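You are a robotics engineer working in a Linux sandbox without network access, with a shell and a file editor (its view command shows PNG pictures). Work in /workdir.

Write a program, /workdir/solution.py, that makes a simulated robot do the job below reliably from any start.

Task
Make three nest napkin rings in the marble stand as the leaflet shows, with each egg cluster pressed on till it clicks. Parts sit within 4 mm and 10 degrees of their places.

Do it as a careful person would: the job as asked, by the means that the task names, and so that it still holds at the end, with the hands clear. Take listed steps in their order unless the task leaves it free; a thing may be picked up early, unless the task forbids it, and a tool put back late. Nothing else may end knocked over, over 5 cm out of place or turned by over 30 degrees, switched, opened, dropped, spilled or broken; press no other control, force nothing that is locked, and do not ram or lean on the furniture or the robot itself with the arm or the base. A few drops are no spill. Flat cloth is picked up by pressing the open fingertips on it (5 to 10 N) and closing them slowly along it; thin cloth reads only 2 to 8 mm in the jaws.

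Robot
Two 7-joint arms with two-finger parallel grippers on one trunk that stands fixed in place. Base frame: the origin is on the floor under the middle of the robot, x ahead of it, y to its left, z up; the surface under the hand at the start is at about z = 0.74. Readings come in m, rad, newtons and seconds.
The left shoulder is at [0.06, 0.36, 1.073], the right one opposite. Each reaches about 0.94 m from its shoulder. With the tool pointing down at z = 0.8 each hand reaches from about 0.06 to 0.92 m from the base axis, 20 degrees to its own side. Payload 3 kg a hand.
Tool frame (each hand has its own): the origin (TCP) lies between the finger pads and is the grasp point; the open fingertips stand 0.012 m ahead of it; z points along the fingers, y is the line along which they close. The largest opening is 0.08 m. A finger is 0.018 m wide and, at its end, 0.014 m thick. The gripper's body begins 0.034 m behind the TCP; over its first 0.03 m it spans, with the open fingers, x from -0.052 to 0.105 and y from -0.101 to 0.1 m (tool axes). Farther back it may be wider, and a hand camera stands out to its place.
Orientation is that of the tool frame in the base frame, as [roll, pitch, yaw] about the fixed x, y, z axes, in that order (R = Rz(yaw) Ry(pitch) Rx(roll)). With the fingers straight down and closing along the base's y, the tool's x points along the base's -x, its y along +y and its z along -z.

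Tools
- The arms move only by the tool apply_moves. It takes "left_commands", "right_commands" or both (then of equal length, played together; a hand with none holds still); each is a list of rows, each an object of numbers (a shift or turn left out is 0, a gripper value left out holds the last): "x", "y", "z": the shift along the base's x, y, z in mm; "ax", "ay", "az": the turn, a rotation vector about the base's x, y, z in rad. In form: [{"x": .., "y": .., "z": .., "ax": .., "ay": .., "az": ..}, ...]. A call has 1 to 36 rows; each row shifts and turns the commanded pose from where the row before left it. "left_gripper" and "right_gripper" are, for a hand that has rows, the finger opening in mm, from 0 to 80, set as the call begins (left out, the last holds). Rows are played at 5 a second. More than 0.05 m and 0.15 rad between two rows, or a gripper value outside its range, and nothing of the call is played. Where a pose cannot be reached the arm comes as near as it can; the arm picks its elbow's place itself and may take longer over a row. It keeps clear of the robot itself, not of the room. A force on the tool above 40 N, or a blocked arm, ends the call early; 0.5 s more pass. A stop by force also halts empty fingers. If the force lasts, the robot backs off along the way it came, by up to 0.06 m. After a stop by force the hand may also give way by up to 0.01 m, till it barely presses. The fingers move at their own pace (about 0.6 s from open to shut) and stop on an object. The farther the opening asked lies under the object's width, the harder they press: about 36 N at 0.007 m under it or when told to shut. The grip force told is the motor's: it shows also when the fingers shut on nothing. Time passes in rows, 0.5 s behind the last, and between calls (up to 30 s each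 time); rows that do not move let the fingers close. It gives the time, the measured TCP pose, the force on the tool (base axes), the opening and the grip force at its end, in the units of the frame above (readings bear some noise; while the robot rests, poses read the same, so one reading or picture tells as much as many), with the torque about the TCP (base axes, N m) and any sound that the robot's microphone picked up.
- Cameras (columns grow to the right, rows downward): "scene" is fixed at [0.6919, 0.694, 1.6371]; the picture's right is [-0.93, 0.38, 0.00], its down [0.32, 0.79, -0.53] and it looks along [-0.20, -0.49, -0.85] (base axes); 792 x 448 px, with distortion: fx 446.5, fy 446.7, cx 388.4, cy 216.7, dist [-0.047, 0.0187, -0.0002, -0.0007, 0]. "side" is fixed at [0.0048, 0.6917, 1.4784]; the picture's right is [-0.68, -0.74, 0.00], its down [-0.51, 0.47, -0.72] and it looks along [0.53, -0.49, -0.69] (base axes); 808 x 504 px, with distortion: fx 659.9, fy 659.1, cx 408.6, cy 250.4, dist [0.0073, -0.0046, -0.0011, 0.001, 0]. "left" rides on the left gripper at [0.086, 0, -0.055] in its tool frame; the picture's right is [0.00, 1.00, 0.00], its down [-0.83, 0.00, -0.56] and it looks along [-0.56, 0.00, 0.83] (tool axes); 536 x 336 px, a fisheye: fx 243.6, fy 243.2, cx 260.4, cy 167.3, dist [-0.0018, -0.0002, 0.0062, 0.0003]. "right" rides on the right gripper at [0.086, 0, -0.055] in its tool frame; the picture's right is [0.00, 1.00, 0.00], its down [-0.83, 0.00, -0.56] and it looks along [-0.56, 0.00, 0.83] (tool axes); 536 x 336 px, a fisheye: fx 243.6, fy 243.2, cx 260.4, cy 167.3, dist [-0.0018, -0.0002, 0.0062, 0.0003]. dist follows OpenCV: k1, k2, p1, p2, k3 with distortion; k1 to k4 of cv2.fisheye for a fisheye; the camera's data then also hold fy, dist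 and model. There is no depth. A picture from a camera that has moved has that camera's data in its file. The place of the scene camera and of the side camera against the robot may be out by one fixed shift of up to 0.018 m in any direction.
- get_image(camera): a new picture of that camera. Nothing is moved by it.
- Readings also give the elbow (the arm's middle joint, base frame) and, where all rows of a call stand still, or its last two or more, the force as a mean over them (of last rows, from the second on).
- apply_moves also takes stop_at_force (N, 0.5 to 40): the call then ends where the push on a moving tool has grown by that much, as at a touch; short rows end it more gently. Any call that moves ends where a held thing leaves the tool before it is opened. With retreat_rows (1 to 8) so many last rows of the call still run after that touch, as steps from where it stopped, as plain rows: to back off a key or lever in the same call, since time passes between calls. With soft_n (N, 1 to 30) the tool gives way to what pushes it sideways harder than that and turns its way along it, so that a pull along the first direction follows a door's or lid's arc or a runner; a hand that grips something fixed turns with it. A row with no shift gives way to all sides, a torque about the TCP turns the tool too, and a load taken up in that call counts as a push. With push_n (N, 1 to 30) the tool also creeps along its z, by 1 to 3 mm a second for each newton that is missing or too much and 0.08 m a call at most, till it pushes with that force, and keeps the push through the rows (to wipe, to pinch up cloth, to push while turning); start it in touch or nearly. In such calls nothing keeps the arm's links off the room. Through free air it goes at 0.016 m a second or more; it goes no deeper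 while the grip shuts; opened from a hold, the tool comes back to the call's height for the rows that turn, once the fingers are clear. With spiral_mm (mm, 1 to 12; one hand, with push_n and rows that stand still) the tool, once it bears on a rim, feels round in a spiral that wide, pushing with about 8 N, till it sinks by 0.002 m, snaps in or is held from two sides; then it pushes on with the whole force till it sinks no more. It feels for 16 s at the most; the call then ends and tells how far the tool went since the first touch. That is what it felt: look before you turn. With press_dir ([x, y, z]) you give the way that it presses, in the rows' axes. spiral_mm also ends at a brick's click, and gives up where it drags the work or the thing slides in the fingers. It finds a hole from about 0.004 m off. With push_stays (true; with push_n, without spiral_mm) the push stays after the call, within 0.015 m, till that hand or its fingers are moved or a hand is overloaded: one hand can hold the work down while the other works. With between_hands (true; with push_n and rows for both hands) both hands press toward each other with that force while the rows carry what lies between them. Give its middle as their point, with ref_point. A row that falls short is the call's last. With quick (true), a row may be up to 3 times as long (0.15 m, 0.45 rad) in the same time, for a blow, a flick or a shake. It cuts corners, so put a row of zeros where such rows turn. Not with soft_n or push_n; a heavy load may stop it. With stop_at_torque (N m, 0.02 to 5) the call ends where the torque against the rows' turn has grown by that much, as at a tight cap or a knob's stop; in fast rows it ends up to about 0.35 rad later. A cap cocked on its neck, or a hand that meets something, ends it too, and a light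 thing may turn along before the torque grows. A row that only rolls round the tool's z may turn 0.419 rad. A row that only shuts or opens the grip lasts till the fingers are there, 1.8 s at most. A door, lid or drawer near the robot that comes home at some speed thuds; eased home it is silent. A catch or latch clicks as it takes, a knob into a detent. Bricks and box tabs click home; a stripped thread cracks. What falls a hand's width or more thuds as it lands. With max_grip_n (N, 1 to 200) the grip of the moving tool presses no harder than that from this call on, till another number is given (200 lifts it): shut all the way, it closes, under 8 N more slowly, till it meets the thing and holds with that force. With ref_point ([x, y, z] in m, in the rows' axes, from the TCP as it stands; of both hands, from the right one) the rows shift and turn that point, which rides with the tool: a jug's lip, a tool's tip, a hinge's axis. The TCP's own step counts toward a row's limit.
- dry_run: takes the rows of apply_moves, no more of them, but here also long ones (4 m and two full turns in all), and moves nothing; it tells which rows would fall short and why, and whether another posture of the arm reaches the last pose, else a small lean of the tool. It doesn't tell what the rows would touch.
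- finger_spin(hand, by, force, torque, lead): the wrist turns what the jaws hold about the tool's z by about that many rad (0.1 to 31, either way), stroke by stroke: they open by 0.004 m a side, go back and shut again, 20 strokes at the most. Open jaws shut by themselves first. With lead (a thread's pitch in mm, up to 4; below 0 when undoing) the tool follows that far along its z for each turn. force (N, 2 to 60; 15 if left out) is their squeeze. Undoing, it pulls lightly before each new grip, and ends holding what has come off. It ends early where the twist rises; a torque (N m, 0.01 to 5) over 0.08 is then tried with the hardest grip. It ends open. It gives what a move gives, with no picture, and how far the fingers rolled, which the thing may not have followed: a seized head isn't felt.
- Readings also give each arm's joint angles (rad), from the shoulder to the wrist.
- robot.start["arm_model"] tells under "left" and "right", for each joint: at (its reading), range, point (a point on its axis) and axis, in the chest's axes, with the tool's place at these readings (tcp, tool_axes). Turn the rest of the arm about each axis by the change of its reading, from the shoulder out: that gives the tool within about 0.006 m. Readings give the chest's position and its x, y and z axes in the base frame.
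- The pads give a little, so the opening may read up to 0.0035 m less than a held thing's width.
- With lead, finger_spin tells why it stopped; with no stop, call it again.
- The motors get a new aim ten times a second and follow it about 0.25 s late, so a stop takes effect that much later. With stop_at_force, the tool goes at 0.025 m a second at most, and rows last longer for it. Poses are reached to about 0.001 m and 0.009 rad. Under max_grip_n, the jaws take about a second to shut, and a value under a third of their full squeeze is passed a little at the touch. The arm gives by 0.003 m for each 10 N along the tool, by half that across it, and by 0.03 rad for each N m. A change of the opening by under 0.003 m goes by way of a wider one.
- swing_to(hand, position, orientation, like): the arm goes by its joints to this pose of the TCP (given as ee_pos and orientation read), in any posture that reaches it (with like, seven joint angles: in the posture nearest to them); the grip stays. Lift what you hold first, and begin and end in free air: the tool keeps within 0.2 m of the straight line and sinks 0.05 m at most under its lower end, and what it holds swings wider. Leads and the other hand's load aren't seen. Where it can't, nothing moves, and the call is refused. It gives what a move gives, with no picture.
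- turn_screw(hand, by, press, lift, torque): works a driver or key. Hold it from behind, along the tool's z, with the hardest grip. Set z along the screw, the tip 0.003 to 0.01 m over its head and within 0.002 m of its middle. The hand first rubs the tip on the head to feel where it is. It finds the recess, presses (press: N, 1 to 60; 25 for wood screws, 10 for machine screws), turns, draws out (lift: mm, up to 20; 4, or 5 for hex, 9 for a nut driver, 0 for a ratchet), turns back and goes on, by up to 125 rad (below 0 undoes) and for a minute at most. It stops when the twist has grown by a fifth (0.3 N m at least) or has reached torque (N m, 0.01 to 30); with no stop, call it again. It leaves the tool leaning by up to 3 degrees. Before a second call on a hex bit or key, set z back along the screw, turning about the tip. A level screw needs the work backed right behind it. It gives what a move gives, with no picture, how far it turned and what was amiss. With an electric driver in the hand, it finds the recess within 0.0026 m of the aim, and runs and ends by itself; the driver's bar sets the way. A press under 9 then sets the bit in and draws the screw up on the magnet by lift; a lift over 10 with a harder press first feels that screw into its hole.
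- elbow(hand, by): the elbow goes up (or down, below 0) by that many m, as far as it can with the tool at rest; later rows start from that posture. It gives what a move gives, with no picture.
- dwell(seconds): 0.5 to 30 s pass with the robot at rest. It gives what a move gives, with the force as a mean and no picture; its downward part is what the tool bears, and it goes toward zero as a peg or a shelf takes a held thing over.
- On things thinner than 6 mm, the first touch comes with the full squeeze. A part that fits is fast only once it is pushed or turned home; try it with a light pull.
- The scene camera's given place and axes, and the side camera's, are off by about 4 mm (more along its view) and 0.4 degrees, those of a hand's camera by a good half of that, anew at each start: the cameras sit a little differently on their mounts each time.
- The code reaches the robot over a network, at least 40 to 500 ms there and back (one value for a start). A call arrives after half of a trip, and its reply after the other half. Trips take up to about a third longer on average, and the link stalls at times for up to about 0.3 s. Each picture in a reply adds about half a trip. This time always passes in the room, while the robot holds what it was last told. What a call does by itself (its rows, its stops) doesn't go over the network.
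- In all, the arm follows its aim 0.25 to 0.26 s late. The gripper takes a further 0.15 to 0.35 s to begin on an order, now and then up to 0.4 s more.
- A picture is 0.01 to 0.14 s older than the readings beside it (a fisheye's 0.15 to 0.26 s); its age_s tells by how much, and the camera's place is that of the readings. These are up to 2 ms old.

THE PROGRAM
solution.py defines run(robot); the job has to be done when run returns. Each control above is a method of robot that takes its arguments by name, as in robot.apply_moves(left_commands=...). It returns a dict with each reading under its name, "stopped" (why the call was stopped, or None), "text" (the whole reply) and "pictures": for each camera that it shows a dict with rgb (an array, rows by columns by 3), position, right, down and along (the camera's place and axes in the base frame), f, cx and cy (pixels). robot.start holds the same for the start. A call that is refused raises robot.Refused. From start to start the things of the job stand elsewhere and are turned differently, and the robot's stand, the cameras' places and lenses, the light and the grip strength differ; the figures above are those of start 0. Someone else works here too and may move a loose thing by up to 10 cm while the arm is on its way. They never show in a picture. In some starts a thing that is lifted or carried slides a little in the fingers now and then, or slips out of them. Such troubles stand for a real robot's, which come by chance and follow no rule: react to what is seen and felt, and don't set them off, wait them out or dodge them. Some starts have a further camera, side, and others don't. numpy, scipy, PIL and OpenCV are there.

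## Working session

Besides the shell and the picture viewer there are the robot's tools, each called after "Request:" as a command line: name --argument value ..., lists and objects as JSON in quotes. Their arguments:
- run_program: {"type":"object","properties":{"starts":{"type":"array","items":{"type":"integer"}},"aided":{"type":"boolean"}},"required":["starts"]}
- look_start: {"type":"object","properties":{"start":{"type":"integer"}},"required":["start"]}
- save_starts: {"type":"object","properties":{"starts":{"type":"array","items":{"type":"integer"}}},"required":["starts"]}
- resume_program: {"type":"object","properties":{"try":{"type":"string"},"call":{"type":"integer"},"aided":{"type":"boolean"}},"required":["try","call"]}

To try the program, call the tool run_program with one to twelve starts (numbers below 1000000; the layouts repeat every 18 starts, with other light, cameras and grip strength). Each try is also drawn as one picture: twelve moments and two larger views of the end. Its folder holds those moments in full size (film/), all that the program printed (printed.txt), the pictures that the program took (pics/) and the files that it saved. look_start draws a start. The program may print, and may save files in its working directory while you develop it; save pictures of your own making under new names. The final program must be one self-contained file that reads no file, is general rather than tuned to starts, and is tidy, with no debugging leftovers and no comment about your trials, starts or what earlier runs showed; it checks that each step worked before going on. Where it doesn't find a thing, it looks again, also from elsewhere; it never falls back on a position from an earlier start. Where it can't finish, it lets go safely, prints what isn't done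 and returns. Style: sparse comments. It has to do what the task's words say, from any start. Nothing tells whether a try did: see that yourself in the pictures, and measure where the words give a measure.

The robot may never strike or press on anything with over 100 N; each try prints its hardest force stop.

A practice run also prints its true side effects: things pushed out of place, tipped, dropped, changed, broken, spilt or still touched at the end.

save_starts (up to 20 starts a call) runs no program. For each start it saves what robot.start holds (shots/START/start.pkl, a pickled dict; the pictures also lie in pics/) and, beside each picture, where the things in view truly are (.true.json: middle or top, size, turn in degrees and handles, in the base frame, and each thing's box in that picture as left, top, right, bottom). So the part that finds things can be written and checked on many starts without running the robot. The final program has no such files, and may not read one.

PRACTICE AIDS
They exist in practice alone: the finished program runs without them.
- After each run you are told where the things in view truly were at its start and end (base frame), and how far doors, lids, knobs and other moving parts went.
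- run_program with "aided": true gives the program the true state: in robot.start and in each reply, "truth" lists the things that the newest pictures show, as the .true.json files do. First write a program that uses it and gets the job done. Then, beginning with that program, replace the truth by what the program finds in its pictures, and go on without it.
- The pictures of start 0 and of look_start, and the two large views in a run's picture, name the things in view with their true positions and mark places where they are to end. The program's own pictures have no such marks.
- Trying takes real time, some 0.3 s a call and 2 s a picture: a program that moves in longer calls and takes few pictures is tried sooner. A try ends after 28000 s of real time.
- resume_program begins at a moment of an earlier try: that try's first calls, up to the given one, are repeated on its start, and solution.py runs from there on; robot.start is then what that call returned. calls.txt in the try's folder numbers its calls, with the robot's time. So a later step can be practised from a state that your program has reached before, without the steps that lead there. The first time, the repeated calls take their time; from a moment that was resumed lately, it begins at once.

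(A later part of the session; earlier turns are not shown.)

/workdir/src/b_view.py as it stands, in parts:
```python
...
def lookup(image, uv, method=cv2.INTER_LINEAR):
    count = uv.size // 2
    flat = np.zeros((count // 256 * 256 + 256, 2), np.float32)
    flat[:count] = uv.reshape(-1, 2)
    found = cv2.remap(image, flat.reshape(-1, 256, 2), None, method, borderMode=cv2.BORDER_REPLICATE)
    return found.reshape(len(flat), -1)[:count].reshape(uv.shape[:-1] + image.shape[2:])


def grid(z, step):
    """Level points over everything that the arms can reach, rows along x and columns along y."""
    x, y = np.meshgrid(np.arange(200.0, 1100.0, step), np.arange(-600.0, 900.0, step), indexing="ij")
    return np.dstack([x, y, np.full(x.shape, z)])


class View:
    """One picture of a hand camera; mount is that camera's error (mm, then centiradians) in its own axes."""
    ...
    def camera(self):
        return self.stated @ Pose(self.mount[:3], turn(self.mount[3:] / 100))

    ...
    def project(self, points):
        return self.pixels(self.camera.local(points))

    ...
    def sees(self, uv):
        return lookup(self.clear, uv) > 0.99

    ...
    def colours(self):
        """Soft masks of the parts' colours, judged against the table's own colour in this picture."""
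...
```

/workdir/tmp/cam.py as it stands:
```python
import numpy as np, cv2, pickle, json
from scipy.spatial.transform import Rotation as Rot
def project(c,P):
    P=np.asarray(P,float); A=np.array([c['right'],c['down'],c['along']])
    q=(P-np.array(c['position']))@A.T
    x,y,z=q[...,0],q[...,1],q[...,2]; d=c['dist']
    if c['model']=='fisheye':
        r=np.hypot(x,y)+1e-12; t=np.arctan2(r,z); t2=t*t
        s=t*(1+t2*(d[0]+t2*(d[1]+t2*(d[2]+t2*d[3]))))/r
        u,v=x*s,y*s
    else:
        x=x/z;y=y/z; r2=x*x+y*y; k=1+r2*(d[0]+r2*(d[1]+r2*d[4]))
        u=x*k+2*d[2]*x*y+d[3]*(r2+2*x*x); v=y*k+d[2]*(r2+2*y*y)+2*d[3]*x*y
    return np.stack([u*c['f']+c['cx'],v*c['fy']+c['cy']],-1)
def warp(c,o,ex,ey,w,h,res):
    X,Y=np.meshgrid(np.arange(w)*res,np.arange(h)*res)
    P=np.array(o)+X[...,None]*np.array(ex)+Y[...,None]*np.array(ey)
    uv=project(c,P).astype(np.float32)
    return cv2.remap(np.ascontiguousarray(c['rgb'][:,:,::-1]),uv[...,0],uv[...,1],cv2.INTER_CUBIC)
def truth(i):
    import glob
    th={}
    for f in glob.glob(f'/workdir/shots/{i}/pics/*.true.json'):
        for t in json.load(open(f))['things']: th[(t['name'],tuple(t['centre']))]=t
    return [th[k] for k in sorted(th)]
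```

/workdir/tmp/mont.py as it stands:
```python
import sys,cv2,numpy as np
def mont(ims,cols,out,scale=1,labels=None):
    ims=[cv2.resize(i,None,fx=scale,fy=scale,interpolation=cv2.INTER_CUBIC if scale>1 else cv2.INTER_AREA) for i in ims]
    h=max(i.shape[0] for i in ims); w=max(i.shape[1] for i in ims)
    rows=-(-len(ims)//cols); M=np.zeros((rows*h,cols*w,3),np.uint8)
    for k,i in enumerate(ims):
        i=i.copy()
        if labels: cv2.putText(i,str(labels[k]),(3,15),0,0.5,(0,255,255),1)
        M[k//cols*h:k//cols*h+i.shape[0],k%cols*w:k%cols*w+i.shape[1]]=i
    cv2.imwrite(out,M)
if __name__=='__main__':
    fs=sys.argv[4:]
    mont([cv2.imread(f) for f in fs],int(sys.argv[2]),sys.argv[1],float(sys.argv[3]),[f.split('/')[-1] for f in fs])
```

```bash
cd /workdir && cat src/a_shapes.py src/b_view.py src/c_fit.py
```

```text
"""Make three nest napkin rings in the marble stand.

Lengths are in mm and angles in radians; the robot's readings are converted as they come in.
"""
import itertools
from functools import cached_property

import cv2
import numpy as np
from scipy.spatial.transform import Rotation

UP = np.array([0.0, 0.0, 1.0])
DOWN = np.diag([-1.0, 1.0, -1.0])
TABLE_GUESS = 740.0
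rad = np.radians


def turn(vector):
    return Rotation.from_rotvec(vector).as_matrix()


def spin(angle):
    return turn(UP * angle)


def between(first, second):
    """Rotation vector that takes the first orientation to the second."""
    return Rotation.from_matrix(second @ first.T).as_rotvec()


def wrap(angle, period=2 * np.pi):
    return (angle + period / 2) % period - period / 2


def unit(vector):
    return vector / (np.linalg.norm(vector, axis=-1, keepdims=True) + 1e-12)


def apart(first, second):
    return float(np.linalg.norm(np.subtract(first[:2], second[:2])))


class Pose:
    def __init__(self, p, R=None):
        self.p = np.array(p, float)
        self.R = np.eye(3) if R is None else R

    def __matmul__(self, other):
        return Pose(self.world(other.p), self.R @ other.R)

    def inverse(self):
        return Pose(-self.p @ self.R, self.R.T)

    def world(self, points):
        return np.asarray(points) @ self.R.T + self.p

    def local(self, points):
        return (points - self.p) @ self.R

    def shifted(self, step):
        return Pose(self.p + step, self.R)

    def turned(self, angle):
        return Pose(self.p, spin(angle) @ self.R)

    @property
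    def yaw(self):
        return float(np.arctan2(self.R[1, 0], self.R[0, 0]))

    @property
    def tilt(self):
        return float(np.arccos(np.clip(self.R[2, 2], -1, 1)))


# Shapes. Outlines are rows of point and tangent, with the origin under the middle of the thing.

def circle(radius, z, count=36, start=0.0, end=2 * np.pi):
    a = start + (np.arange(count) + 0.5) / count * (end - start)
    c, s = np.cos(a), np.sin(a)
    return np.c_[radius * c, radius * s, np.full(count, z), -s, c, np.zeros(count)]


def line(start, end, count):
    start, end = np.array(start, float), np.array(end, float)
    share = (np.arange(count)[:, None] + 0.5) / count
    return np.c_[start + share * (end - start), np.tile(unit(end - start), (count, 1))]


def rectangle(a, b, z, count_a, count_b):
    return np.vstack([line([-a, s * b, z], [a, s * b, z], count_a) for s in (-1, 1)]
                     + [line([s * a, -b, z], [s * a, b, z], count_b) for s in (-1, 1)])


def flanks(radius, low, high, eye, count):
    """The two outline edges of an upright cylinder."""
    towards = np.arctan2(eye[1], eye[0])
    aside = np.arccos(min(1.0, radius / (np.hypot(eye[0], eye[1]) + 1e-9)))
    feet = [radius * np.array([np.cos(a), np.sin(a)]) for a in (towards - aside, towards + aside)]
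    return np.vstack([line([*foot, low], [*foot, high], count) for foot in feet])


def ellipsoid(centre, radii, eye, count):
    view = (eye - centre) / radii
    distance = np.linalg.norm(view)
    u = unit(np.cross(view, [1.0, 0.013, 0.007]))
    v = np.cross(view / distance, u)
    a = np.arange(count)[:, None] / count * 2 * np.pi
    rim = view / distance ** 2 + np.sqrt(1 - distance ** -2) * (np.cos(a) * u + np.sin(a) * v)
    return np.c_[centre + radii * rim, unit((np.cos(a) * v - np.sin(a) * u) * radii)]


def moved(outline, step):
    return outline + np.r_[step, 0, 0, 0]


class Hoop:
    name = "hoop"
    period = np.pi
    height = 66.0
    outer, inner, half_width, middle, disc = 23.9, 21.9, 11.0, 21.6, 47.4

    def upright(self, outline):
        return moved(outline[:, [0, 2, 1, 3, 5, 4]], [0, 0, self.middle])

    def outline(self, eye):
        parts = [circle(8.5, self.disc, 20), self.post(eye, self.disc)]
        for y in (-self.half_width, self.half_width):
            parts += [self.upright(circle(r, y, 32, -1.1, np.pi + 1.1)) for r in (self.outer, self.inner)]
            parts.append(line([-9, y, 0], [9, y, 0], 4))
        parts.append(self.upright(flanks(self.outer, -10, 10, eye[[0, 2]] - [0, self.middle], 8)))
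        return np.vstack(parts)

    def post(self, eye, low):
        away = np.arctan2(-eye[1], -eye[0])
        return np.vstack([flanks(2.0, low + 1, self.height - 2, eye, 9),
                          circle(1.6, self.height - 0.6, 4, away - 0.8, away + 0.8)])

    def inside(self, x, y, z):
        ring, axis = np.hypot(x, z - self.middle), np.hypot(x, y)
        band = (ring < self.outer - 0.3) & ((ring > self.inner + 0.3) | (z < 1.7))
        return (band & (abs(y) < self.half_width - 0.3) & (z > 0.2)
                | (axis < 8.2) & (abs(z - self.disc + 1.7) < 1.5)
                | (axis < 1.6) & (z > self.disc - 1) & (z < self.height - 1))

    def patches(self):
        band = [self.upright(circle(self.outer, y, 14, -1, np.pi + 1)) for y in (-6, 6)]
        return [("pale", np.vstack(band)[:, :3])]

    def hull(self):
        rims = [self.upright(circle(self.outer, y, 16, -1.3, np.pi + 1.3)) for y in (-11, 0, 11)]
        return np.vstack(rims + [circle(2, 56, 3), circle(2, self.height, 3)])[:, :3]


class Fern:
    name = "fern"
    period = np.pi
    height = 8.6
    radius, leaf = 8.5, 5.0

    def outline(self, eye):
        return np.vstack([circle(self.radius, self.height), circle(self.radius, 0), circle(2.4, self.height, 14),
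                          flanks(self.radius, 1, self.height - 1, eye, 4)])

    def inside(self, x, y, z):
        return (np.hypot(x, y) < self.radius - 0.2) & (z > 0.1) & (z < self.height - 0.1)

    def patches(self):
        leaves = [line([0, s * 12, self.leaf], [0, s * 38, self.leaf], 8) for s in (-1, 1)]
        return [("green", circle(5.5, self.height, 12)[:, :3]), ("green", np.vstack(leaves)[:, :3])]

    def hull(self):
        leaves = [line([s * 11.5, t * 12, 6], [s * 2, t * 49, 6], 6) for s in (-1, 1) for t in (-1, 1)]
        return np.vstack(leaves + [circle(self.radius, z, 8) for z in (0, self.height)])[:, :3]


class Nest:
    name = "nest"
    period = 0.0
    height = 13.0
    outer, inner, floor, floor_z, foot = 24.3, 20.2, 16.8, 3.7, 20.2

    def outline(self, eye):
        return np.vstack([circle(self.outer, self.height, 48), circle(self.inner, self.height, 40),
                          circle(self.floor, self.floor_z, 24), circle(2.4, self.floor_z, 12), circle(self.foot, 0, 48)])

    def inside(self, x, y, z):
        r = np.hypot(x, y)
        wall = self.floor + (self.inner - self.floor) * (z - self.floor_z) / (self.height - self.floor_z)
        return ((z > 0.1) & (z < self.height - 0.2) & (r < self.foot + (self.outer - self.foot) * z / self.height - 0.3)
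                & ((z < self.floor_z - 0.2) | (r > wall + 0.3)))

    def patches(self):
        return [("brown", np.vstack([circle(21, self.height, 16), circle(11, self.floor_z, 12)])[:, :3])]

    def hull(self):
        return np.vstack([circle(25.5, self.height + 1, 24), circle(self.foot, 0, 16)])[:, :3]


class Eggs:
    name = "egg cluster"
    period = 2 * np.pi
    height = 25.5
    radii = np.array([7.4, 7.4, 11.6])
    centres = circle(9.35, 13.4, 3, -np.pi / 3, 5 * np.pi / 3)[:, :3]
    base = 12.3

    def outline(self, eye):
        return np.vstack([ellipsoid(c, self.radii, eye, 32) for c in self.centres] + [circle(self.base, 0)])

    def inside(self, x, y, z):
        a, _, b = self.radii
        eggs = [((x - c[0]) ** 2 + (y - c[1]) ** 2) / a ** 2 + (z - c[2]) ** 2 / b ** 2 < 0.95 for c in self.centres]
        return np.any(eggs, axis=0) | (np.hypot(x, y) < self.base - 0.3) & (z > 0.1) & (z < 2)

    def patches(self):
        tops = [circle(3, 7, 6)[:, :3] + c for c in self.centres]
        return [("cream", np.vstack(tops[:2])), ("blue", tops[2])]

    def hull(self):
        shells = [moved(circle(r, z, 8), c) for c in self.centres for r, z in ((7.4, 0), (4, 10))]
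        return np.vstack(shells + [circle(self.base, 0, 10)])[:, :3]


class Stand:
    name = "stand"
    period = np.pi
    height = 22.0
    floor = 11.0
    pockets = (-100.0, 0.0, 100.0)

    def outline(self, eye):
        parts = [rectangle(149.5, 31.5, self.height, 50, 12), rectangle(150, 32, 0, 30, 8)]
        for x in self.pockets:
            parts += [moved(rectangle(22.9, 11.8, self.height, 16, 9), [x, 0, 0]),
                      moved(rectangle(22.4, 11.45, self.floor, 16, 9), [x, 0, 0])]
        return np.vstack(parts)

    def inside(self, x, y, z):
        pocket = (abs(wrap(x, 100.0)) < 23.1) & (abs(y) < 12) & (z > self.floor - 0.2)
        return (abs(x) < 149.2) & (abs(y) < 31.2) & (z < self.height - 0.2) & ~pocket

    def patches(self):
        return [("pale", rectangle(138, 23, self.height, 20, 3)[:, :3])]

    def hull(self):
        return np.vstack([rectangle(150, 32, self.height, 40, 8), rectangle(134, 16, self.height, 24, 3)])[:, :3]


class Leaflet:
    """The sheet leans back along its x; the origin is the middle of its lower edge."""
    name = "leaflet"
    period = 2 * np.pi
    half_width = 210.0
    slope = np.array([np.cos(rad(62)), 0, np.sin(rad(62))])

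    def across(self, up, count, share=1.0):
        side = np.array([0, self.half_width * share, 0])
        return line(self.slope * up - side, self.slope * up + side, count)

    def outline(self, eye):
        ends = [np.array([0, s * self.half_width, 0]) for s in (-1, 1)]
        return np.vstack([self.across(0, 60)] + [line(end, end + self.slope * 90, 20) for end in ends])

    def inside(self, x, y, z):
        return np.zeros(x.shape, bool)

    def patches(self):
        return [("pale", self.across(14, 30, 0.95)[:, :3])]

    def hull(self):
        sheet = [self.across(up, 30, 1.03) for up in np.arange(0, 301, 12)]
        sides = [line([193, s * self.half_width, 0], self.slope * 300 + [0, s * self.half_width, 0], 20) for s in (-1, 1)]
        return np.vstack(sheet + sides)[:, :3]


HOOP, FERN, NEST, EGGS, STAND, LEAFLET = Hoop(), Fern(), Nest(), Eggs(), Stand(), Leaflet()
PARTS = (HOOP, FERN, NEST, EGGS)


# Pictures.

LENS = np.array([86.0, 0.0, -55.0])
LENS_AXES = np.array([[0, 1, 0], [-0.8268, 0, -0.5625], [-0.5625, 0, 0.8268]]).T


def ramp(value, low, high):
    return np.clip((value - low) / (high - low), 0, 1)


def lookup(image, uv, method=cv2.INTER_LINEAR):
    count = uv.size // 2
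    flat = np.zeros((count // 256 * 256 + 256, 2), np.float32)
    flat[:count] = uv.reshape(-1, 2)
    found = cv2.remap(image, flat.reshape(-1, 256, 2), None, method, borderMode=cv2.BORDER_REPLICATE)
    return found.reshape(len(flat), -1)[:count].reshape(uv.shape[:-1] + image.shape[2:])


def grid(z, step):
    """Level points over everything that the arms can reach, rows along x and columns along y."""
    x, y = np.meshgrid(np.arange(200.0, 1100.0, step), np.arange(-600.0, 900.0, step), indexing="ij")
    return np.dstack([x, y, np.full(x.shape, z)])


class View:
    """One picture of a hand camera; mount is that camera's error (mm, then centiradians) in its own axes."""

    def __init__(self, picture, gap, mount):
        self.data, self.gap, self.mount = picture, gap, mount
        axes = np.array([picture["right"], picture["down"], picture["along"]], float).T
        self.stated = Pose(np.array(picture["position"]) * 1000, Rotation.from_matrix(axes).as_matrix())
        self.tool = self.stated @ Pose(LENS, LENS_AXES).inverse()
        self.rgb = np.asarray(picture["rgb"], np.float32)
        self.image = np.sqrt(self.rgb + 4)

    @property
    def camera(self):
        return self.stated @ Pose(self.mount[:3], turn(self.mount[3:] / 100))

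    def pixels(self, q):
        k = self.data["dist"]
        r = np.hypot(q[..., 0], q[..., 1]) + 1e-9
        angle = np.arctan2(r, q[..., 2])
        a2 = angle ** 2
        scale = angle * (1 + a2 * (k[0] + a2 * (k[1] + a2 * (k[2] + a2 * k[3])))) / r
        return q[..., :2] * scale[..., None] * [self.data["f"], self.data["fy"]] + [self.data["cx"], self.data["cy"]]

    def project(self, points):
        return self.pixels(self.camera.local(points))

    def normals(self, points, tangents):
        uv = self.project(points)
        return uv, unit(self.project(points + 0.1 * tangents) - uv)[:, ::-1] * [1, -1]

    @cached_property
    def clear(self):
        """1 where the picture shows the room, 0 on the hand itself and outside the lens."""
        mask = np.zeros(self.rgb.shape[:2], np.uint8)
        cv2.circle(mask, (round(self.data["cx"]), round(self.data["cy"])), round(1.06 * self.data["f"]), 1, -1)
        mask[:3] = mask[-3:] = mask[:, :3] = mask[:, -3:] = 0
        g = self.gap / 2
        tip, knee, root = [(0, 12), (14, 12)], [(0, -8), (15, -8)], [(13, -30), (29, -30)]
        pieces = [[(x, s * (g + y), z) for x in (-10, 10) for y, z in corners]
                  for s in (-1, 1) for corners in (tip + knee, [(5, -8), (17, -8)] + root)]
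        pieces += [list(itertools.product((-21, 21), (y, y + 10), (z, z - 20)))
                   for y in range(-105, 100, 10) for z in (-33, -53, -73)]
        for piece in pieces:
            outline = cv2.convexHull(np.round(self.project(self.tool.world(piece))).astype(np.int32))
            cv2.fillConvexPoly(mask, outline, 0)
        return cv2.erode(mask, np.ones((3, 3), np.uint8)).astype(np.float32)

    def sees(self, uv):
        return lookup(self.clear, uv) > 0.99

    @cached_property
    def colours(self):
        """Soft masks of the parts' colours, judged against the table's own colour in this picture."""
        logs = np.log(cv2.GaussianBlur(self.rgb, (0, 0), 0.8) + 6)
        tones = np.dstack([logs[..., 0] - logs[..., 1], logs[..., 2] - logs[..., 1], logs[..., 1]])
        ground = grid(TABLE_GUESS, 10)
        uv = self.project(ground[np.linalg.norm(ground - self.camera.p, axis=2) < 500])
        samples = lookup(tones, uv[self.sees(uv)])
        table = np.median(samples, axis=0)
        for _ in range(3):
            off = np.linalg.norm(samples[:, :2] - table[:2], axis=1)
            table = np.median(samples[off <= np.median(off)], axis=0)
        red, blue, light = np.moveaxis(tones - table, 2, 0)
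        green = ramp(-red, 0.15, 0.3) * ramp(-blue, 0.15, 0.3)
        return {"table": ramp(np.hypot(red, blue), 0.14, 0.07),
                "green": green,
                "brown": ramp(-blue, 0.05, 0.13) * ramp(-red, 0.24, 0.14) * ramp(-light, 0.1, 0.4),
                "pale": ramp(-red, 0.05, 0.13) * ramp(abs(blue), 0.2, 0.12),
                "blue": ramp(blue, 0.02, 0.1) * ramp(-red, 0.15, 0.28),
                "cream": ramp(-red, 0.1, 0.18) * ramp(blue, 0.06, 0.0) * (1 - green)}

    @cached_property
    def grain(self):
        """Edge direction (as a double angle) times how distinct the edge is."""
        image = cv2.GaussianBlur(self.image, (0, 0), 0.7)
        gx, gy = cv2.Sobel(image, cv2.CV_32F, 1, 0) / 8, cv2.Sobel(image, cv2.CV_32F, 0, 1) / 8
        terms = np.dstack([(gx * gx - gy * gy).sum(2), 2 * (gx * gy).sum(2), (gx * gx + gy * gy).sum(2)])
        terms = cv2.GaussianBlur(terms, (0, 0), 0.6)
        return terms[..., :2] / (terms[..., 2:] + 0.25 ** 2)

    def agreement(self, uv, normals):
        """Per outline point, how well the picture has an edge of that direction there (-1 to 1)."""
        wanted = np.c_[normals[:, 0] ** 2 - normals[:, 1] ** 2, 2 * normals[:, 0] * normals[:, 1]]
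        return (lookup(self.grain, uv) * wanted).sum(-1)

    def edges(self, uv, normals, reach):
        """The best edge within reach along each normal, and a weight for it."""
        steps = np.arange(-reach - 1, reach + 1.01, 0.5)
        across = uv[:, None] + steps[:, None] * normals[:, None]
        along = normals[:, None, ::-1] * [1, -1]
        profile = sum(lookup(self.image, across + s * along, cv2.INTER_CUBIC) for s in (-1, 0, 1)) / 3
        slope = np.linalg.norm(profile[:, 2:] - profile[:, :-2], axis=2)
        before, here, after, steps = slope[:, :-2], slope[:, 1:-1], slope[:, 2:], steps[2:-2]
        merit = ((here >= before) & (here >= after)) * np.sqrt(here) * np.exp(-0.5 * (steps / reach) ** 2)
        pick = np.arange(len(uv)), merit.argmax(1)
        a, b, c = before[pick], here[pick], after[pick]
        offset = steps[pick[1]] + np.clip(0.25 * (a - c) / np.minimum(a - 2 * b + c, -1e-6), -0.25, 0.25)
        return uv + offset[:, None] * normals, (merit[pick] > 0) * ramp(b, 0, 0.6) ** 2


def visible(shape, pose, view):
    """The outline points and tangents of a shape that the view can see, in the shape's own frame."""
    eye = pose.local(view.camera.p)
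    outline = shape.outline(eye)
    outline = outline[view.sees(view.project(pose.world(outline[:, :3])))]
    rays = outline[:, None, :3] + unit(eye - outline[:, :3])[:, None] * np.arange(1, 70, 0.9)[:, None]
    return outline[~shape.inside(rays[..., 0], rays[..., 1], rays[..., 2]).any(1)]


# Fitting shapes to pictures.

ON_TABLE = np.array([20, 20, 0, 0, 0, 1.0])


class Match:
    """A shape's pose in a view, the edges that support it and how well it fits."""

    def __init__(self, shape, pose, view):
        self.shape, self.pose, self.view = shape, pose, view
        outline = visible(shape, pose, view)
        self.points = outline[:, :3]
        uv, self.normals = view.normals(pose.world(self.points), outline[:, 3:] @ pose.R.T)
        self.targets, self.weights = view.edges(uv, self.normals, 1.5)
        self.edge = float(view.agreement(uv, self.normals).sum() / max(len(uv), 30))
        self.colour = float(colouring(shape, pose, view, np.zeros((1, 3)))[0])
        self.score = self.edge * self.colour


def colouring(shape, pose, view, shifts):
    """How well the shape's colours show in the view, for each shift of the pose."""
    shares = []
    for colour, points in shape.patches():
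        uv = view.project(pose.world(points) + shifts[:, None])
        seen = view.sees(uv)
        shares.append((lookup(view.colours[colour], uv) * seen).sum(1) / np.maximum(seen.sum(1), 0.4 * len(points)))
    return np.mean(shares, axis=0)


def search(shape, guess, view, radius, swing, count=3):
    """The likeliest poses within a level radius of the guess and a swing about the vertical."""
    step = max(1.0, 1.5 * np.linalg.norm(guess.p - view.camera.p) / view.data["f"], radius / 20)
    line_up = np.arange(-(radius // step), radius // step + 1) * step
    shifts = np.array([(x, y, 0) for x in line_up for y in line_up if np.hypot(x, y) <= radius])
    size = np.linalg.norm(shape.hull()[:, :2], axis=1).max()
    swing = min(swing, shape.period / 2)
    found = []
    for angle in np.linspace(-swing, swing, 2 * int(np.ceil(swing * size / step / 2.2)) + 1):
        pose = guess.turned(angle)
        outline = visible(shape, pose, view)
        if len(outline) < 12:
            continue
        outline = outline[::1 + len(outline) // 130]
        points = pose.world(outline[:, :3])
        normals = view.normals(points, outline[:, 3:] @ pose.R.T)[1]
        uv = view.project(points + shifts[:, None])
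        edge = (view.agreement(uv, normals) * view.sees(uv)).mean(1)
        merit = edge * (0.2 + colouring(shape, pose, view, shifts))
        found += [(merit[i], angle, shifts[i]) for i in np.argsort(-merit)[:12]]
    best = []
    for _, angle, shift in sorted(found, key=lambda item: -item[0]):
        if all(np.linalg.norm(shift - s) + abs(wrap(angle - a, shape.period or 1)) * size > 3.5 * step for a, s in best):
            best.append((angle, shift))
        if len(best) == count:
            break
    return [guess.turned(angle).shifted(shift) for angle, shift in best]


def refine(shape, pose, view, freedom, reaches=(3, 2, 1.5, 1.5)):
    """Pull the outline onto the edges. Freedom is the allowed shift and turn along the shape's own axes."""
    total = np.zeros(6)
    for reach in reaches:
        outline = visible(shape, pose, view)
        if len(outline) < 12:
            break
        points = outline[:, :3]
        uv, normals = view.normals(pose.world(points), outline[:, 3:] @ pose.R.T)
        targets, weights = view.edges(uv, normals, reach)
        miss = ((targets - uv) * normals).sum(1)
        pull = np.stack([((view.project(pose.world(points + 0.1 * e)) - uv) * normals).sum(1) * 10 for e in np.eye(3)], 1)
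        effect = np.c_[pull, np.cross(points, pull)] * freedom
        step = np.zeros(6)
        for _ in range(4):
            trust = weights / (1 + ((miss - effect @ step) / (reach / 3)) ** 2)
            step = np.linalg.solve(effect.T @ (effect * trust[:, None]) + np.eye(6), effect.T @ (trust * miss) - total)
        total += step
        pose = pose @ Pose(step[:3] * freedom[:3], turn(step[3:] * freedom[3:]))
    return pose


def leaf_turn(pose, view):
    """The turn about its hub that lays a fern's model along its leaves, or None if they don't show."""
    total = 0.0
    for width in (24, 18, 16):
        x, y = np.meshgrid(np.arange(-width, width + 0.1, 0.5), np.r_[-48:-12:0.5, 12.5:48.1:0.5])
        flat = np.dstack([x, y, np.full(x.shape, FERN.leaf)])
        uv = view.project(pose.world(flat @ spin(total).T))
        seen = view.sees(uv)
        green = lookup(view.colours["green"], uv) * (seen & seen[:, ::-1])
        if green.sum() < 200:
            return None
        total -= np.arctan((green * x * y).sum() / (green * y * y).sum())
    return total


def locate(shape, guess, view, radius, swing=np.pi, freedom=ON_TABLE):
    """The best match of a shape near a guess, or None if it is out of sight."""
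    matches = []
    for pose in search(shape, guess, view, radius, swing):
        pose = refine(shape, pose, view, freedom * [1, 1, 1, 1, 1, shape not in (FERN, NEST)])
        if shape is FERN:
            pose = pose @ Pose(np.zeros(3), spin(leaf_turn(pose, view) or 0.0))
        matches.append(Match(shape, pose, view))
    return max(matches, key=lambda match: match.score, default=None)


def calibrate(mount, groups, table):
    """Adjust a camera's mount, in place, so that each group of matches shows one thing. Gives the table's height."""
    def misses(x):
        mount[:] = x[:6]
        out = []
        for group, (px, py, yaw) in zip(groups, x[7:].reshape(-1, 3)):
            for match in group:
                twist = wrap(group[0].pose.yaw - match.pose.yaw, match.shape.period or 1e-9) + yaw / 100
                pose = Pose([px, py, x[6]], spin(twist) @ match.pose.R)
                out.append(((match.view.project(pose.world(match.points)) - match.targets) * match.normals).sum(1))
        return np.concatenate(out)

    x = np.r_[mount, table, np.ravel([[*group[0].pose.p[:2], 0] for group in groups])]
    expected = np.r_[np.zeros(6), x[6:]]
    stiffness = np.r_[1, 1, 1, 5, 5, 5, 1, np.tile([0.01, 0.01, 0.01], len(groups))] * 2.0
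    weights = np.concatenate([match.weights for group in groups for match in group])
    for scale in (8, 3, 1.5, 1, 0.6, 0.6):
        miss = misses(x)
        effect = np.stack([(misses(x + 0.01 * e) - miss) * 100 for e in np.eye(len(x))], 1)
        trust = weights / (1 + (miss / scale) ** 2)
        x -= np.linalg.solve(effect.T @ (effect * trust[:, None]) + np.diag(stiffness),
                             effect.T @ (trust * miss) + stiffness * (x - expected))
    mount[:] = x[:6]
    return float(x[6])
```

```bash
cd /workdir && cat tmp/dev.py tmp/cal.py tmp/base.py; nproc; free -g
```

```text
import sys,pickle,glob,json,types
sys.path.insert(0,'/workdir/tmp')
from mont import mont
src=''.join(open(f).read() for f in sorted(glob.glob('/workdir/src/[a-y]_*.py')))
open('/workdir/tmp/sol.py','w').write(src)
from sol import *
import sol
from cam import truth
np.set_printoptions(precision=2,suppress=True,linewidth=220)
KIND={'steel hoop':HOOP,'fern sprig':FERN,'twig nest':NEST,'egg cluster':EGGS,'marble stand':STAND,'leaflet':LEAFLET}
def tpose(t):
    k=KIND[t['name']]; a=rad(t['yaw']); p=np.array([t['centre'][0]*1000,t['centre'][1]*1000,740.])
    if k is EGGS: p-=2.0*np.array([np.cos(a),np.sin(a),0])
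    if k is LEAFLET: a+=np.pi/2; p-=96.5*np.array([np.cos(a),np.sin(a),0])
    return k,Pose(p,spin(a))
def things(i): return [tpose(t) for t in truth(i%18) if t['name'] in KIND]
def draw(v,items,centre=None,half=62,sc=3):
    uvs=[v.project(p.world(visible(k,p,v)[:,:3])) for k,p in items]
    im=np.ascontiguousarray(np.uint8(255*(v.rgb[:,:,::-1]/255)**0.75)); c=np.zeros(2); off=0
    im[v.clear==0]=im[v.clear==0]//2+np.uint8([60,0,0])
    if half:
        c=np.round(v.project(items[0][1].p+[0,0,getattr(items[0][0],'height',0)/2]) if centre is None else centre); off=half
        im=cv2.getRectSubPix(im,(2*half+1,2*half+1),(float(c[0]),float(c[1])))
    im=cv2.resize(im,None,fx=sc,fy=sc,interpolation=cv2.INTER_CUBIC)
    for uv in uvs:
        for p in (uv-c+off+0.5)*sc-0.5: cv2.circle(im,tuple(np.int32(np.round(p*4))),2,(0,255,255),-1,cv2.LINE_AA,2)
    return im
from dev import *
import time
for i in map(int,sys.argv[1:]):
    S=pickle.load(open(f'runs/005_start{i}/shots.pkl','rb'))[:-1]
    for h in ('left','right'):
        t0=time.time()
        m=np.zeros(6); V=[View(s['cam'],80,m) for s in S if s['hand']==h]; T=things(i); tab=740
        for it in range(2):
            G=[];TT=[]
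            for k,p in T:
                if k is LEAFLET: continue
                g=[locate(k,Pose([*p.p[:2],tab],p.R),v,10 if it==0 else 3,0.1 if it==0 else 0.02) for v in V if np.linalg.norm(v.camera.p-p.p)<330]
                g=[a for a in g if a and a.score>0.25]
                if len(g)>1: G.append(g); TT.append(p)
            tab=calibrate(m,G,740)
        print(i,h,m,round(tab,2),'t',round(time.time()-t0,1))
        for g,p in zip(G,TT):
            e=np.array([[*(a.pose.p-p.p)[:2],np.degrees(wrap(a.pose.yaw-p.yaw,a.shape.period or 1e-9)),a.edge,a.colour] for a in g])
            if len(g)>3: print('    ',f'{g[0].shape.name:12}',len(g),e.mean(0),e.std(0)[:3],e.min(0)[3:])
import numpy as np, cv2, pickle
from scipy.spatial.transform import Rotation as Rot
DOWN=np.diag([-1.,1,-1])
def Rz(a): return Rot.from_euler('z',a).as_matrix()
def Ry(a): return Rot.from_euler('y',a).as_matrix()
def T(deg): return Rz(np.radians(deg))@DOWN
CAM=np.array([0.086,0,-0.055])
SHOTS=[]
class Arm:
    def __init__(s,robot,name):
        s.r=robot; s.n=name; s.upd(robot.start); s.cp=s.p.copy(); s.cR=s.R.copy()
    def upd(s,o):
        s.o=o; s.p=np.array(o[s.n+'_ee_pos']); s.R=Rot.from_euler('xyz',o[s.n+'_orientation']).as_matrix()
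    def rep(s,tag):
        o=s.o
        print(tag,np.round(s.cp*1000,1),'err',np.round((s.p-s.cp)*1000,1),np.round(np.degrees(Rot.from_matrix(s.R@s.cR.T).as_rotvec()),2),(o['stopped'] or '')[:60],'t',o['clock'],'F',o[s.n+'_wrist_force'],'gap',o[s.n+'_finger_gap'],o[s.n+'_gripper_force'],[l[:200] for l in o['text'].split('\n') if not l.startswith(('left','right','chest','clock','stopped'))])
    def go(s,p,R=None,step=0.04,turn=0.13,grip=None,still=0,tag='go',**kw):
        R=s.cR if R is None else R
        d=np.array(p)-s.cp; w=Rot.from_matrix(R@s.cR.T).as_rotvec()
        n=int(max(1,np.ceil(np.linalg.norm(d)/step),np.ceil(np.linalg.norm(w)/turn)))
        row=dict(zip(['x','y','z','ax','ay','az'],[float(v) for v in np.r_[d*1000/n,w/n]]))
        a={s.n+'_commands':[row]*n+[{'x':0}]*still}
        if grip is not None: a[s.n+'_gripper']=grip
        o=s.r.apply_moves(**a,**kw); s.upd(o); s.cp=np.array(p,float); s.cR=R
        if tag: s.rep(tag)
        if o['stopped'] or 'push_n' in kw: s.cp=s.p.copy()
        return o
    def by(s,x=0,y=0,z=0,**kw): return s.go(s.cp+np.array([x,y,z])/1000,**kw)
    def dwell(s,t=0.5):
        s.upd(s.r.dwell(seconds=t)); s.rep('dwell')
    def shot(s,tag=''):
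        o=s.r.get_image(camera=s.n); SHOTS.append(dict(tag=tag,cam=o['pictures'][s.n],p=s.p,R=s.R,gap=s.o[s.n+'_finger_gap'],truth=o.get('truth'),hand=s.n)); pickle.dump(SHOTS,open('shots.pkl','wb')); return o
2
               total        used        free      shared  buff/cache   available
Mem:               3           0           3           0           0           3
Swap:              0           0           0
```

View /workdir/start0/pics/000_scene.png

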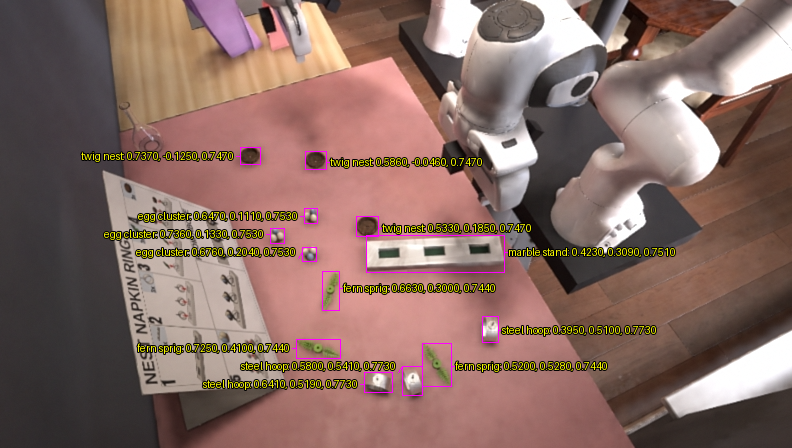

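```bash
cd /workdir && cat solution.py tmp/mont.py tmp/cam.py tmp/col.py; ls runs/004_start5 runs/004_start5/* | head -60
```

```text
import numpy as np, cv2, pickle
from scipy.spatial.transform import Rotation as Rot
DOWN=np.diag([-1.,1,-1])
def Rz(a): return Rot.from_euler('z',a).as_matrix()
def Ry(a): return Rot.from_euler('y',a).as_matrix()
def T(deg): return Rz(np.radians(deg))@DOWN
CAM=np.array([0.086,0,-0.055])
SHOTS=[]
class Arm:
    def __init__(s,robot,name):
        s.r=robot; s.n=name; s.upd(robot.start); s.cp=s.p.copy(); s.cR=s.R.copy()
    def upd(s,o):
        s.o=o; s.p=np.array(o[s.n+'_ee_pos']); s.R=Rot.from_euler('xyz',o[s.n+'_orientation']).as_matrix()
    def rep(s,tag):
        o=s.o
        print(tag,np.round(s.cp*1000,1),'err',np.round((s.p-s.cp)*1000,1),np.round(np.degrees(Rot.from_matrix(s.R@s.cR.T).as_rotvec()),2),(o['stopped'] or '')[:60],'t',o['clock'],'F',o[s.n+'_wrist_force'],'gap',o[s.n+'_finger_gap'],o[s.n+'_gripper_force'],[l[:200] for l in o['text'].split('\n') if not l.startswith(('left','right','chest','clock','stopped'))])
    def go(s,p,R=None,step=0.04,turn=0.13,grip=None,still=0,tag='go',**kw):
        R=s.cR if R is None else R
        d=np.array(p)-s.cp; w=Rot.from_matrix(R@s.cR.T).as_rotvec()
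        n=int(max(1,np.ceil(np.linalg.norm(d)/step),np.ceil(np.linalg.norm(w)/turn)))
        row=dict(zip(['x','y','z','ax','ay','az'],[float(v) for v in np.r_[d*1000/n,w/n]]))
        a={s.n+'_commands':[row]*n+[{'x':0}]*still}
        if grip is not None: a[s.n+'_gripper']=grip
        o=s.r.apply_moves(**a,**kw); s.upd(o); s.cp=np.array(p,float); s.cR=R
        if tag: s.rep(tag)
        if o['stopped'] or 'push_n' in kw: s.cp=s.p.copy()
        return o
    def by(s,x=0,y=0,z=0,**kw): return s.go(s.cp+np.array([x,y,z])/1000,**kw)
    def dwell(s,t=0.5):
        s.upd(s.r.dwell(seconds=t)); s.rep('dwell')
    def shot(s,tag=''):
        o=s.r.get_image(camera=s.n); SHOTS.append(dict(tag=tag,cam=o['pictures'][s.n],p=s.p,R=s.R,gap=s.o[s.n+'_finger_gap'],truth=o.get('truth'),hand=s.n)); pickle.dump(SHOTS,open('shots.pkl','wb')); return o
def run(robot):
    L=Arm(robot,'left'); Rr=Arm(robot,'right')
    L.go([0.55,0.12,0.9],T(0),tag=0)
    Rm=Rz(np.pi/2)@Ry(-np.radians(50))@DOWN
    Rr.go(np.array([0.55,-0.22,1.0])-Rm@CAM,Rm,still=2)
    for yaw in (0,90):
        L.go([0.55,0.12,0.9],T(yaw),still=2); Rr.shot('hand'); SHOTS[-1]['other']=(L.p,L.R)
    Rr.go([0.4,-0.36,1.05],T(0),tag=0)
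    def over(p,yaw,z,zs=0.87,grip=None):
        L.go([L.cp[0],L.cp[1],zs],tag=0); L.go([p[0],p[1],zs],T(yaw),tag=0,grip=grip); L.go([p[0],p[1],z+0.01],tag=0); L.go([p[0],p[1],z],step=0.002,still=1,tag=0)
    def down(z,f=4,tag='down'): L.go([L.cp[0],L.cp[1],z],step=0.001,stop_at_force=f,tag=tag)
    def trial(P,z0,z1,offs):
        for o in offs:
            L.go([*L.cp[:2],z0],tag=0); t=P+np.array(o)/1000
            L.go([*t,z0],step=0.001,tag=0)
            for k in range(2): L.go([*(L.cp[:2]+(t-L.p[:2])),z0],step=0.0005,tag=0)
            e=np.round((L.p[:2]-P)*1000,1); down(z1,tag=0)
            print('  off',o,e,'end',np.round((L.p[:2]-P)*1000,1),round(L.p[2]*1000,1),bool(L.o['stopped']),L.o['left_wrist_force'],'snap' in L.o['text'])
    b=np.array([0.0008,-0.0002])
    P=np.array([0.6013,0.201])+b
    over(np.array([0.454,0.2478])+b,-50.5,0.784,grip=45)
    L.by(grip=0,still=5,max_grip_n=20,tag='grip'); L.by(z=40,tag=0)
    over(P,-90,0.81)
    trial(P,0.81,0.79,[(-2.5,0),(-1.5,0),(-.7,0),(.7,0),(1.5,0),(2.5,0),(0,2.5),(0,0)])
    L.shot('hoop_in'); down(0.785,10); L.shot('hoop_in2'); L.by(grip=40,still=3,tag=0); L.shot('hoop_open'); L.by(z=40,tag=0); L.shot('hoop_done')
    over(np.array([0.588,0.3268])+b,75,0.7535,grip=35)
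    L.by(grip=0,still=5,max_grip_n=20,tag='grip'); L.by(z=40,tag=0)
    over(P,0,0.835)
    trial(P,0.835,0.822,[(-3,0),(-2,0),(-1,0),(1,0),(2,0),(3,0),(0,2),(0,-2),(0,0)])
    down(0.808); L.by(grip=35,still=3,tag=0); L.by(z=40,tag=0); L.shot('fern_done')
    over(np.array([0.694,0.221])+b,0,0.7545,grip=75)
    L.by(grip=0,still=5,max_grip_n=20,tag='grip'); L.by(z=40,tag=0)
    over(P,0,0.836,0.88)
    trial(P,0.836,0.825,[(-3,0),(-2,0),(-1,0),(1,0),(2,0),(3,0),(0,2),(0,-2),(0,0)])
    down(0.815); L.by(grip=70,still=3,tag=0); L.by(z=40,tag=0); L.shot('nest_done')
    over(np.array([0.5327,-0.0777])+b+0.0023*np.array([np.cos(np.radians(85)),np.sin(np.radians(85))]),-5,0.7625,0.88,grip=55)
    L.by(grip=0,still=5,max_grip_n=20,tag='grip'); L.by(z=40,tag=0); L.shot('egg_held')
    Q=P+[0,0.0023]
    over(Q,-5,0.843,0.89)
    for o in [(-5,0),(4,0),(-3,0),(0,2.5),(2,0),(1,0),(0,0)]:
        trial(Q,0.843,0.83,[o]); L.shot('egg')
        if 'snap' in L.o['text']: break
    down(0.825,10); L.shot('egg10'); down(0.825,20); L.shot('egg20'); L.by(grip=55,still=3); L.shot('egg_open'); L.by(z=40); L.shot('egg_done')
import sys,cv2,numpy as np
def mont(ims,cols,out,scale=1,labels=None):
    ims=[cv2.resize(i,None,fx=scale,fy=scale,interpolation=cv2.INTER_CUBIC if scale>1 else cv2.INTER_AREA) for i in ims]
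    h=max(i.shape[0] for i in ims); w=max(i.shape[1] for i in ims)
    rows=-(-len(ims)//cols); M=np.zeros((rows*h,cols*w,3),np.uint8)
    for k,i in enumerate(ims):
        i=i.copy()
        if labels: cv2.putText(i,str(labels[k]),(3,15),0,0.5,(0,255,255),1)
        M[k//cols*h:k//cols*h+i.shape[0],k%cols*w:k%cols*w+i.shape[1]]=i
    cv2.imwrite(out,M)
if __name__=='__main__':
    fs=sys.argv[4:]
    mont([cv2.imread(f) for f in fs],int(sys.argv[2]),sys.argv[1],float(sys.argv[3]),[f.split('/')[-1] for f in fs])
import numpy as np, cv2, pickle, json
from scipy.spatial.transform import Rotation as Rot
def project(c,P):
    P=np.asarray(P,float); A=np.array([c['right'],c['down'],c['along']])
    q=(P-np.array(c['position']))@A.T
    x,y,z=q[...,0],q[...,1],q[...,2]; d=c['dist']
    if c['model']=='fisheye':
        r=np.hypot(x,y)+1e-12; t=np.arctan2(r,z); t2=t*t
        s=t*(1+t2*(d[0]+t2*(d[1]+t2*(d[2]+t2*d[3]))))/r
        u,v=x*s,y*s
    else:
        x=x/z;y=y/z; r2=x*x+y*y; k=1+r2*(d[0]+r2*(d[1]+r2*d[4]))
        u=x*k+2*d[2]*x*y+d[3]*(r2+2*x*x); v=y*k+d[2]*(r2+2*y*y)+2*d[3]*x*y
    return np.stack([u*c['f']+c['cx'],v*c['fy']+c['cy']],-1)
def warp(c,o,ex,ey,w,h,res):
    X,Y=np.meshgrid(np.arange(w)*res,np.arange(h)*res)
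    P=np.array(o)+X[...,None]*np.array(ex)+Y[...,None]*np.array(ey)
    uv=project(c,P).astype(np.float32)
    return cv2.remap(np.ascontiguousarray(c['rgb'][:,:,::-1]),uv[...,0],uv[...,1],cv2.INTER_CUBIC)
def truth(i):
    import glob
    th={}
    for f in glob.glob(f'/workdir/shots/{i}/pics/*.true.json'):
        for t in json.load(open(f))['things']: th[(t['name'],tuple(t['centre']))]=t
    return [th[k] for k in sorted(th)]
from dev import *
from collections import defaultdict
D=defaultdict(list)
for i in range(18,24):
    S=pickle.load(open(f'runs/005_start{i}/shots.pkl','rb'))[:-1]
    for s in S:
        v=View(s['cam'],80,np.zeros(6)); L=np.log(cv2.GaussianBlur(v.rgb,(0,0),0.8)+6)
        F=np.dstack([L[...,0]-L[...,1],L[...,2]-L[...,1],L[...,1]])
        G=np.stack(np.meshgrid(np.arange(340,760,5.),np.arange(-300,600,5.),[740.]),-1).reshape(-1,3); uv=v.project(G); uv=uv[v.sees(uv)]
        f=lookup(F,uv); ref=np.median(f,0); D['ref'].append(ref)
        for k,p in things(i):
            if np.linalg.norm(p.p-v.camera.p)>380: continue
            for n,P in k.patches():
                uv=v.project(p.world(P))
                if v.sees(uv).all(): D[k.name+' '+n].append(np.median(lookup(F,uv),0)-ref)
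            if k in PARTS:
                uv=v.project(p.world(circle(55,0)[:,:3]))
                if v.sees(uv).all(): D['table'].append(np.median(lookup(F,uv),0)-ref)
for n,a in D.items():
    a=np.array(a); print(f'{n:20}',len(a),*[np.percentile(a[:,j],[0,5,50,95,100]) for j in range(3)])
S=pickle.load(open('runs/004_start5/shots.pkl','rb'))
m=np.array([-2.81,3.18,0.31,-0.75,0.62,-1.14])
mont([draw(View(S[k]['cam'],S[k]['gap']*1000,m),[],half=0,sc=1) for k in (1,13,4)],3,'tmp/a.png')
runs/004_start5/calls.txt
runs/004_start5/film.png
runs/004_start5/printed.txt
runs/004_start5/shots.pkl
runs/004_start5/solution.py

runs/004_start5:
calls.txt
film
film.png
pics
printed.txt
shots.pkl
solution.py

runs/004_start5/film:
00_0s.png
01_13s.png
02_25s.png
03_43s.png
04_54s.png
05_68s.png
06_86s.png
07_99s.png
08_112s.png
09_127s.png
10_145s.png
11_147s.png

runs/004_start5/pics:
000_left.json
000_left.png
000_right.json
000_right.png
000_scene.json
000_scene.png
000_side.json
000_side.png
006_left.json
006_left.png
009_left.json
009_left.png
016_left.json
016_left.png
020_left.json
020_left.png
023_left.json
023_left.png
029_left.json
029_left.png
033_left.json
033_left.png
039_left.json
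039_left.png
046_left.json
046_left.png
049_left.json
049_left.png
056_left.json
056_left.png
```

```bash
cd /workdir && cat > tmp/ortho.py <<'E'
from dev import *
ims=[]
for i in map(int,sys.argv[1:]):
    S=pickle.load(open(f'runs/005_start{i}/shots.pkl','rb'))[:-1]
    V=[View(s['cam'],80,np.zeros(6)) for s in S if s['tag']=='survey']
    G=grid(748,2.); best=np.full(G.shape[:2],1e9); rgb=np.zeros(G.shape); C={k:np.zeros(G.shape[:2]) for k in V[0].colours}
    for v in V:
        uv=v.project(G); d=np.linalg.norm(G-v.camera.p,axis=2)+1e9*~v.sees(uv); take=d<np.minimum(best,700); best[take]=d[take]
        rgb[take]=lookup(v.rgb,uv)[take]
        for k in C: C[k][take]=lookup(v.colours[k],uv)[take]
    lab=C['green'][...,None]*[0,255,0]+C['brown'][...,None]*[0,100,255]+C['pale'][...,None]*[160,160,160]+C['blue'][...,None]*[255,0,0]+C['table'][...,None]*[50,0,50]
    ims+=[np.uint8(rgb[::-1,::-1,::-1]),np.uint8(np.clip(lab,0,255))[::-1,::-1]]
mont(ims,2,'tmp/a.png')
E
python tmp/ortho.py 18 19 20
```

```text
(no output)
```

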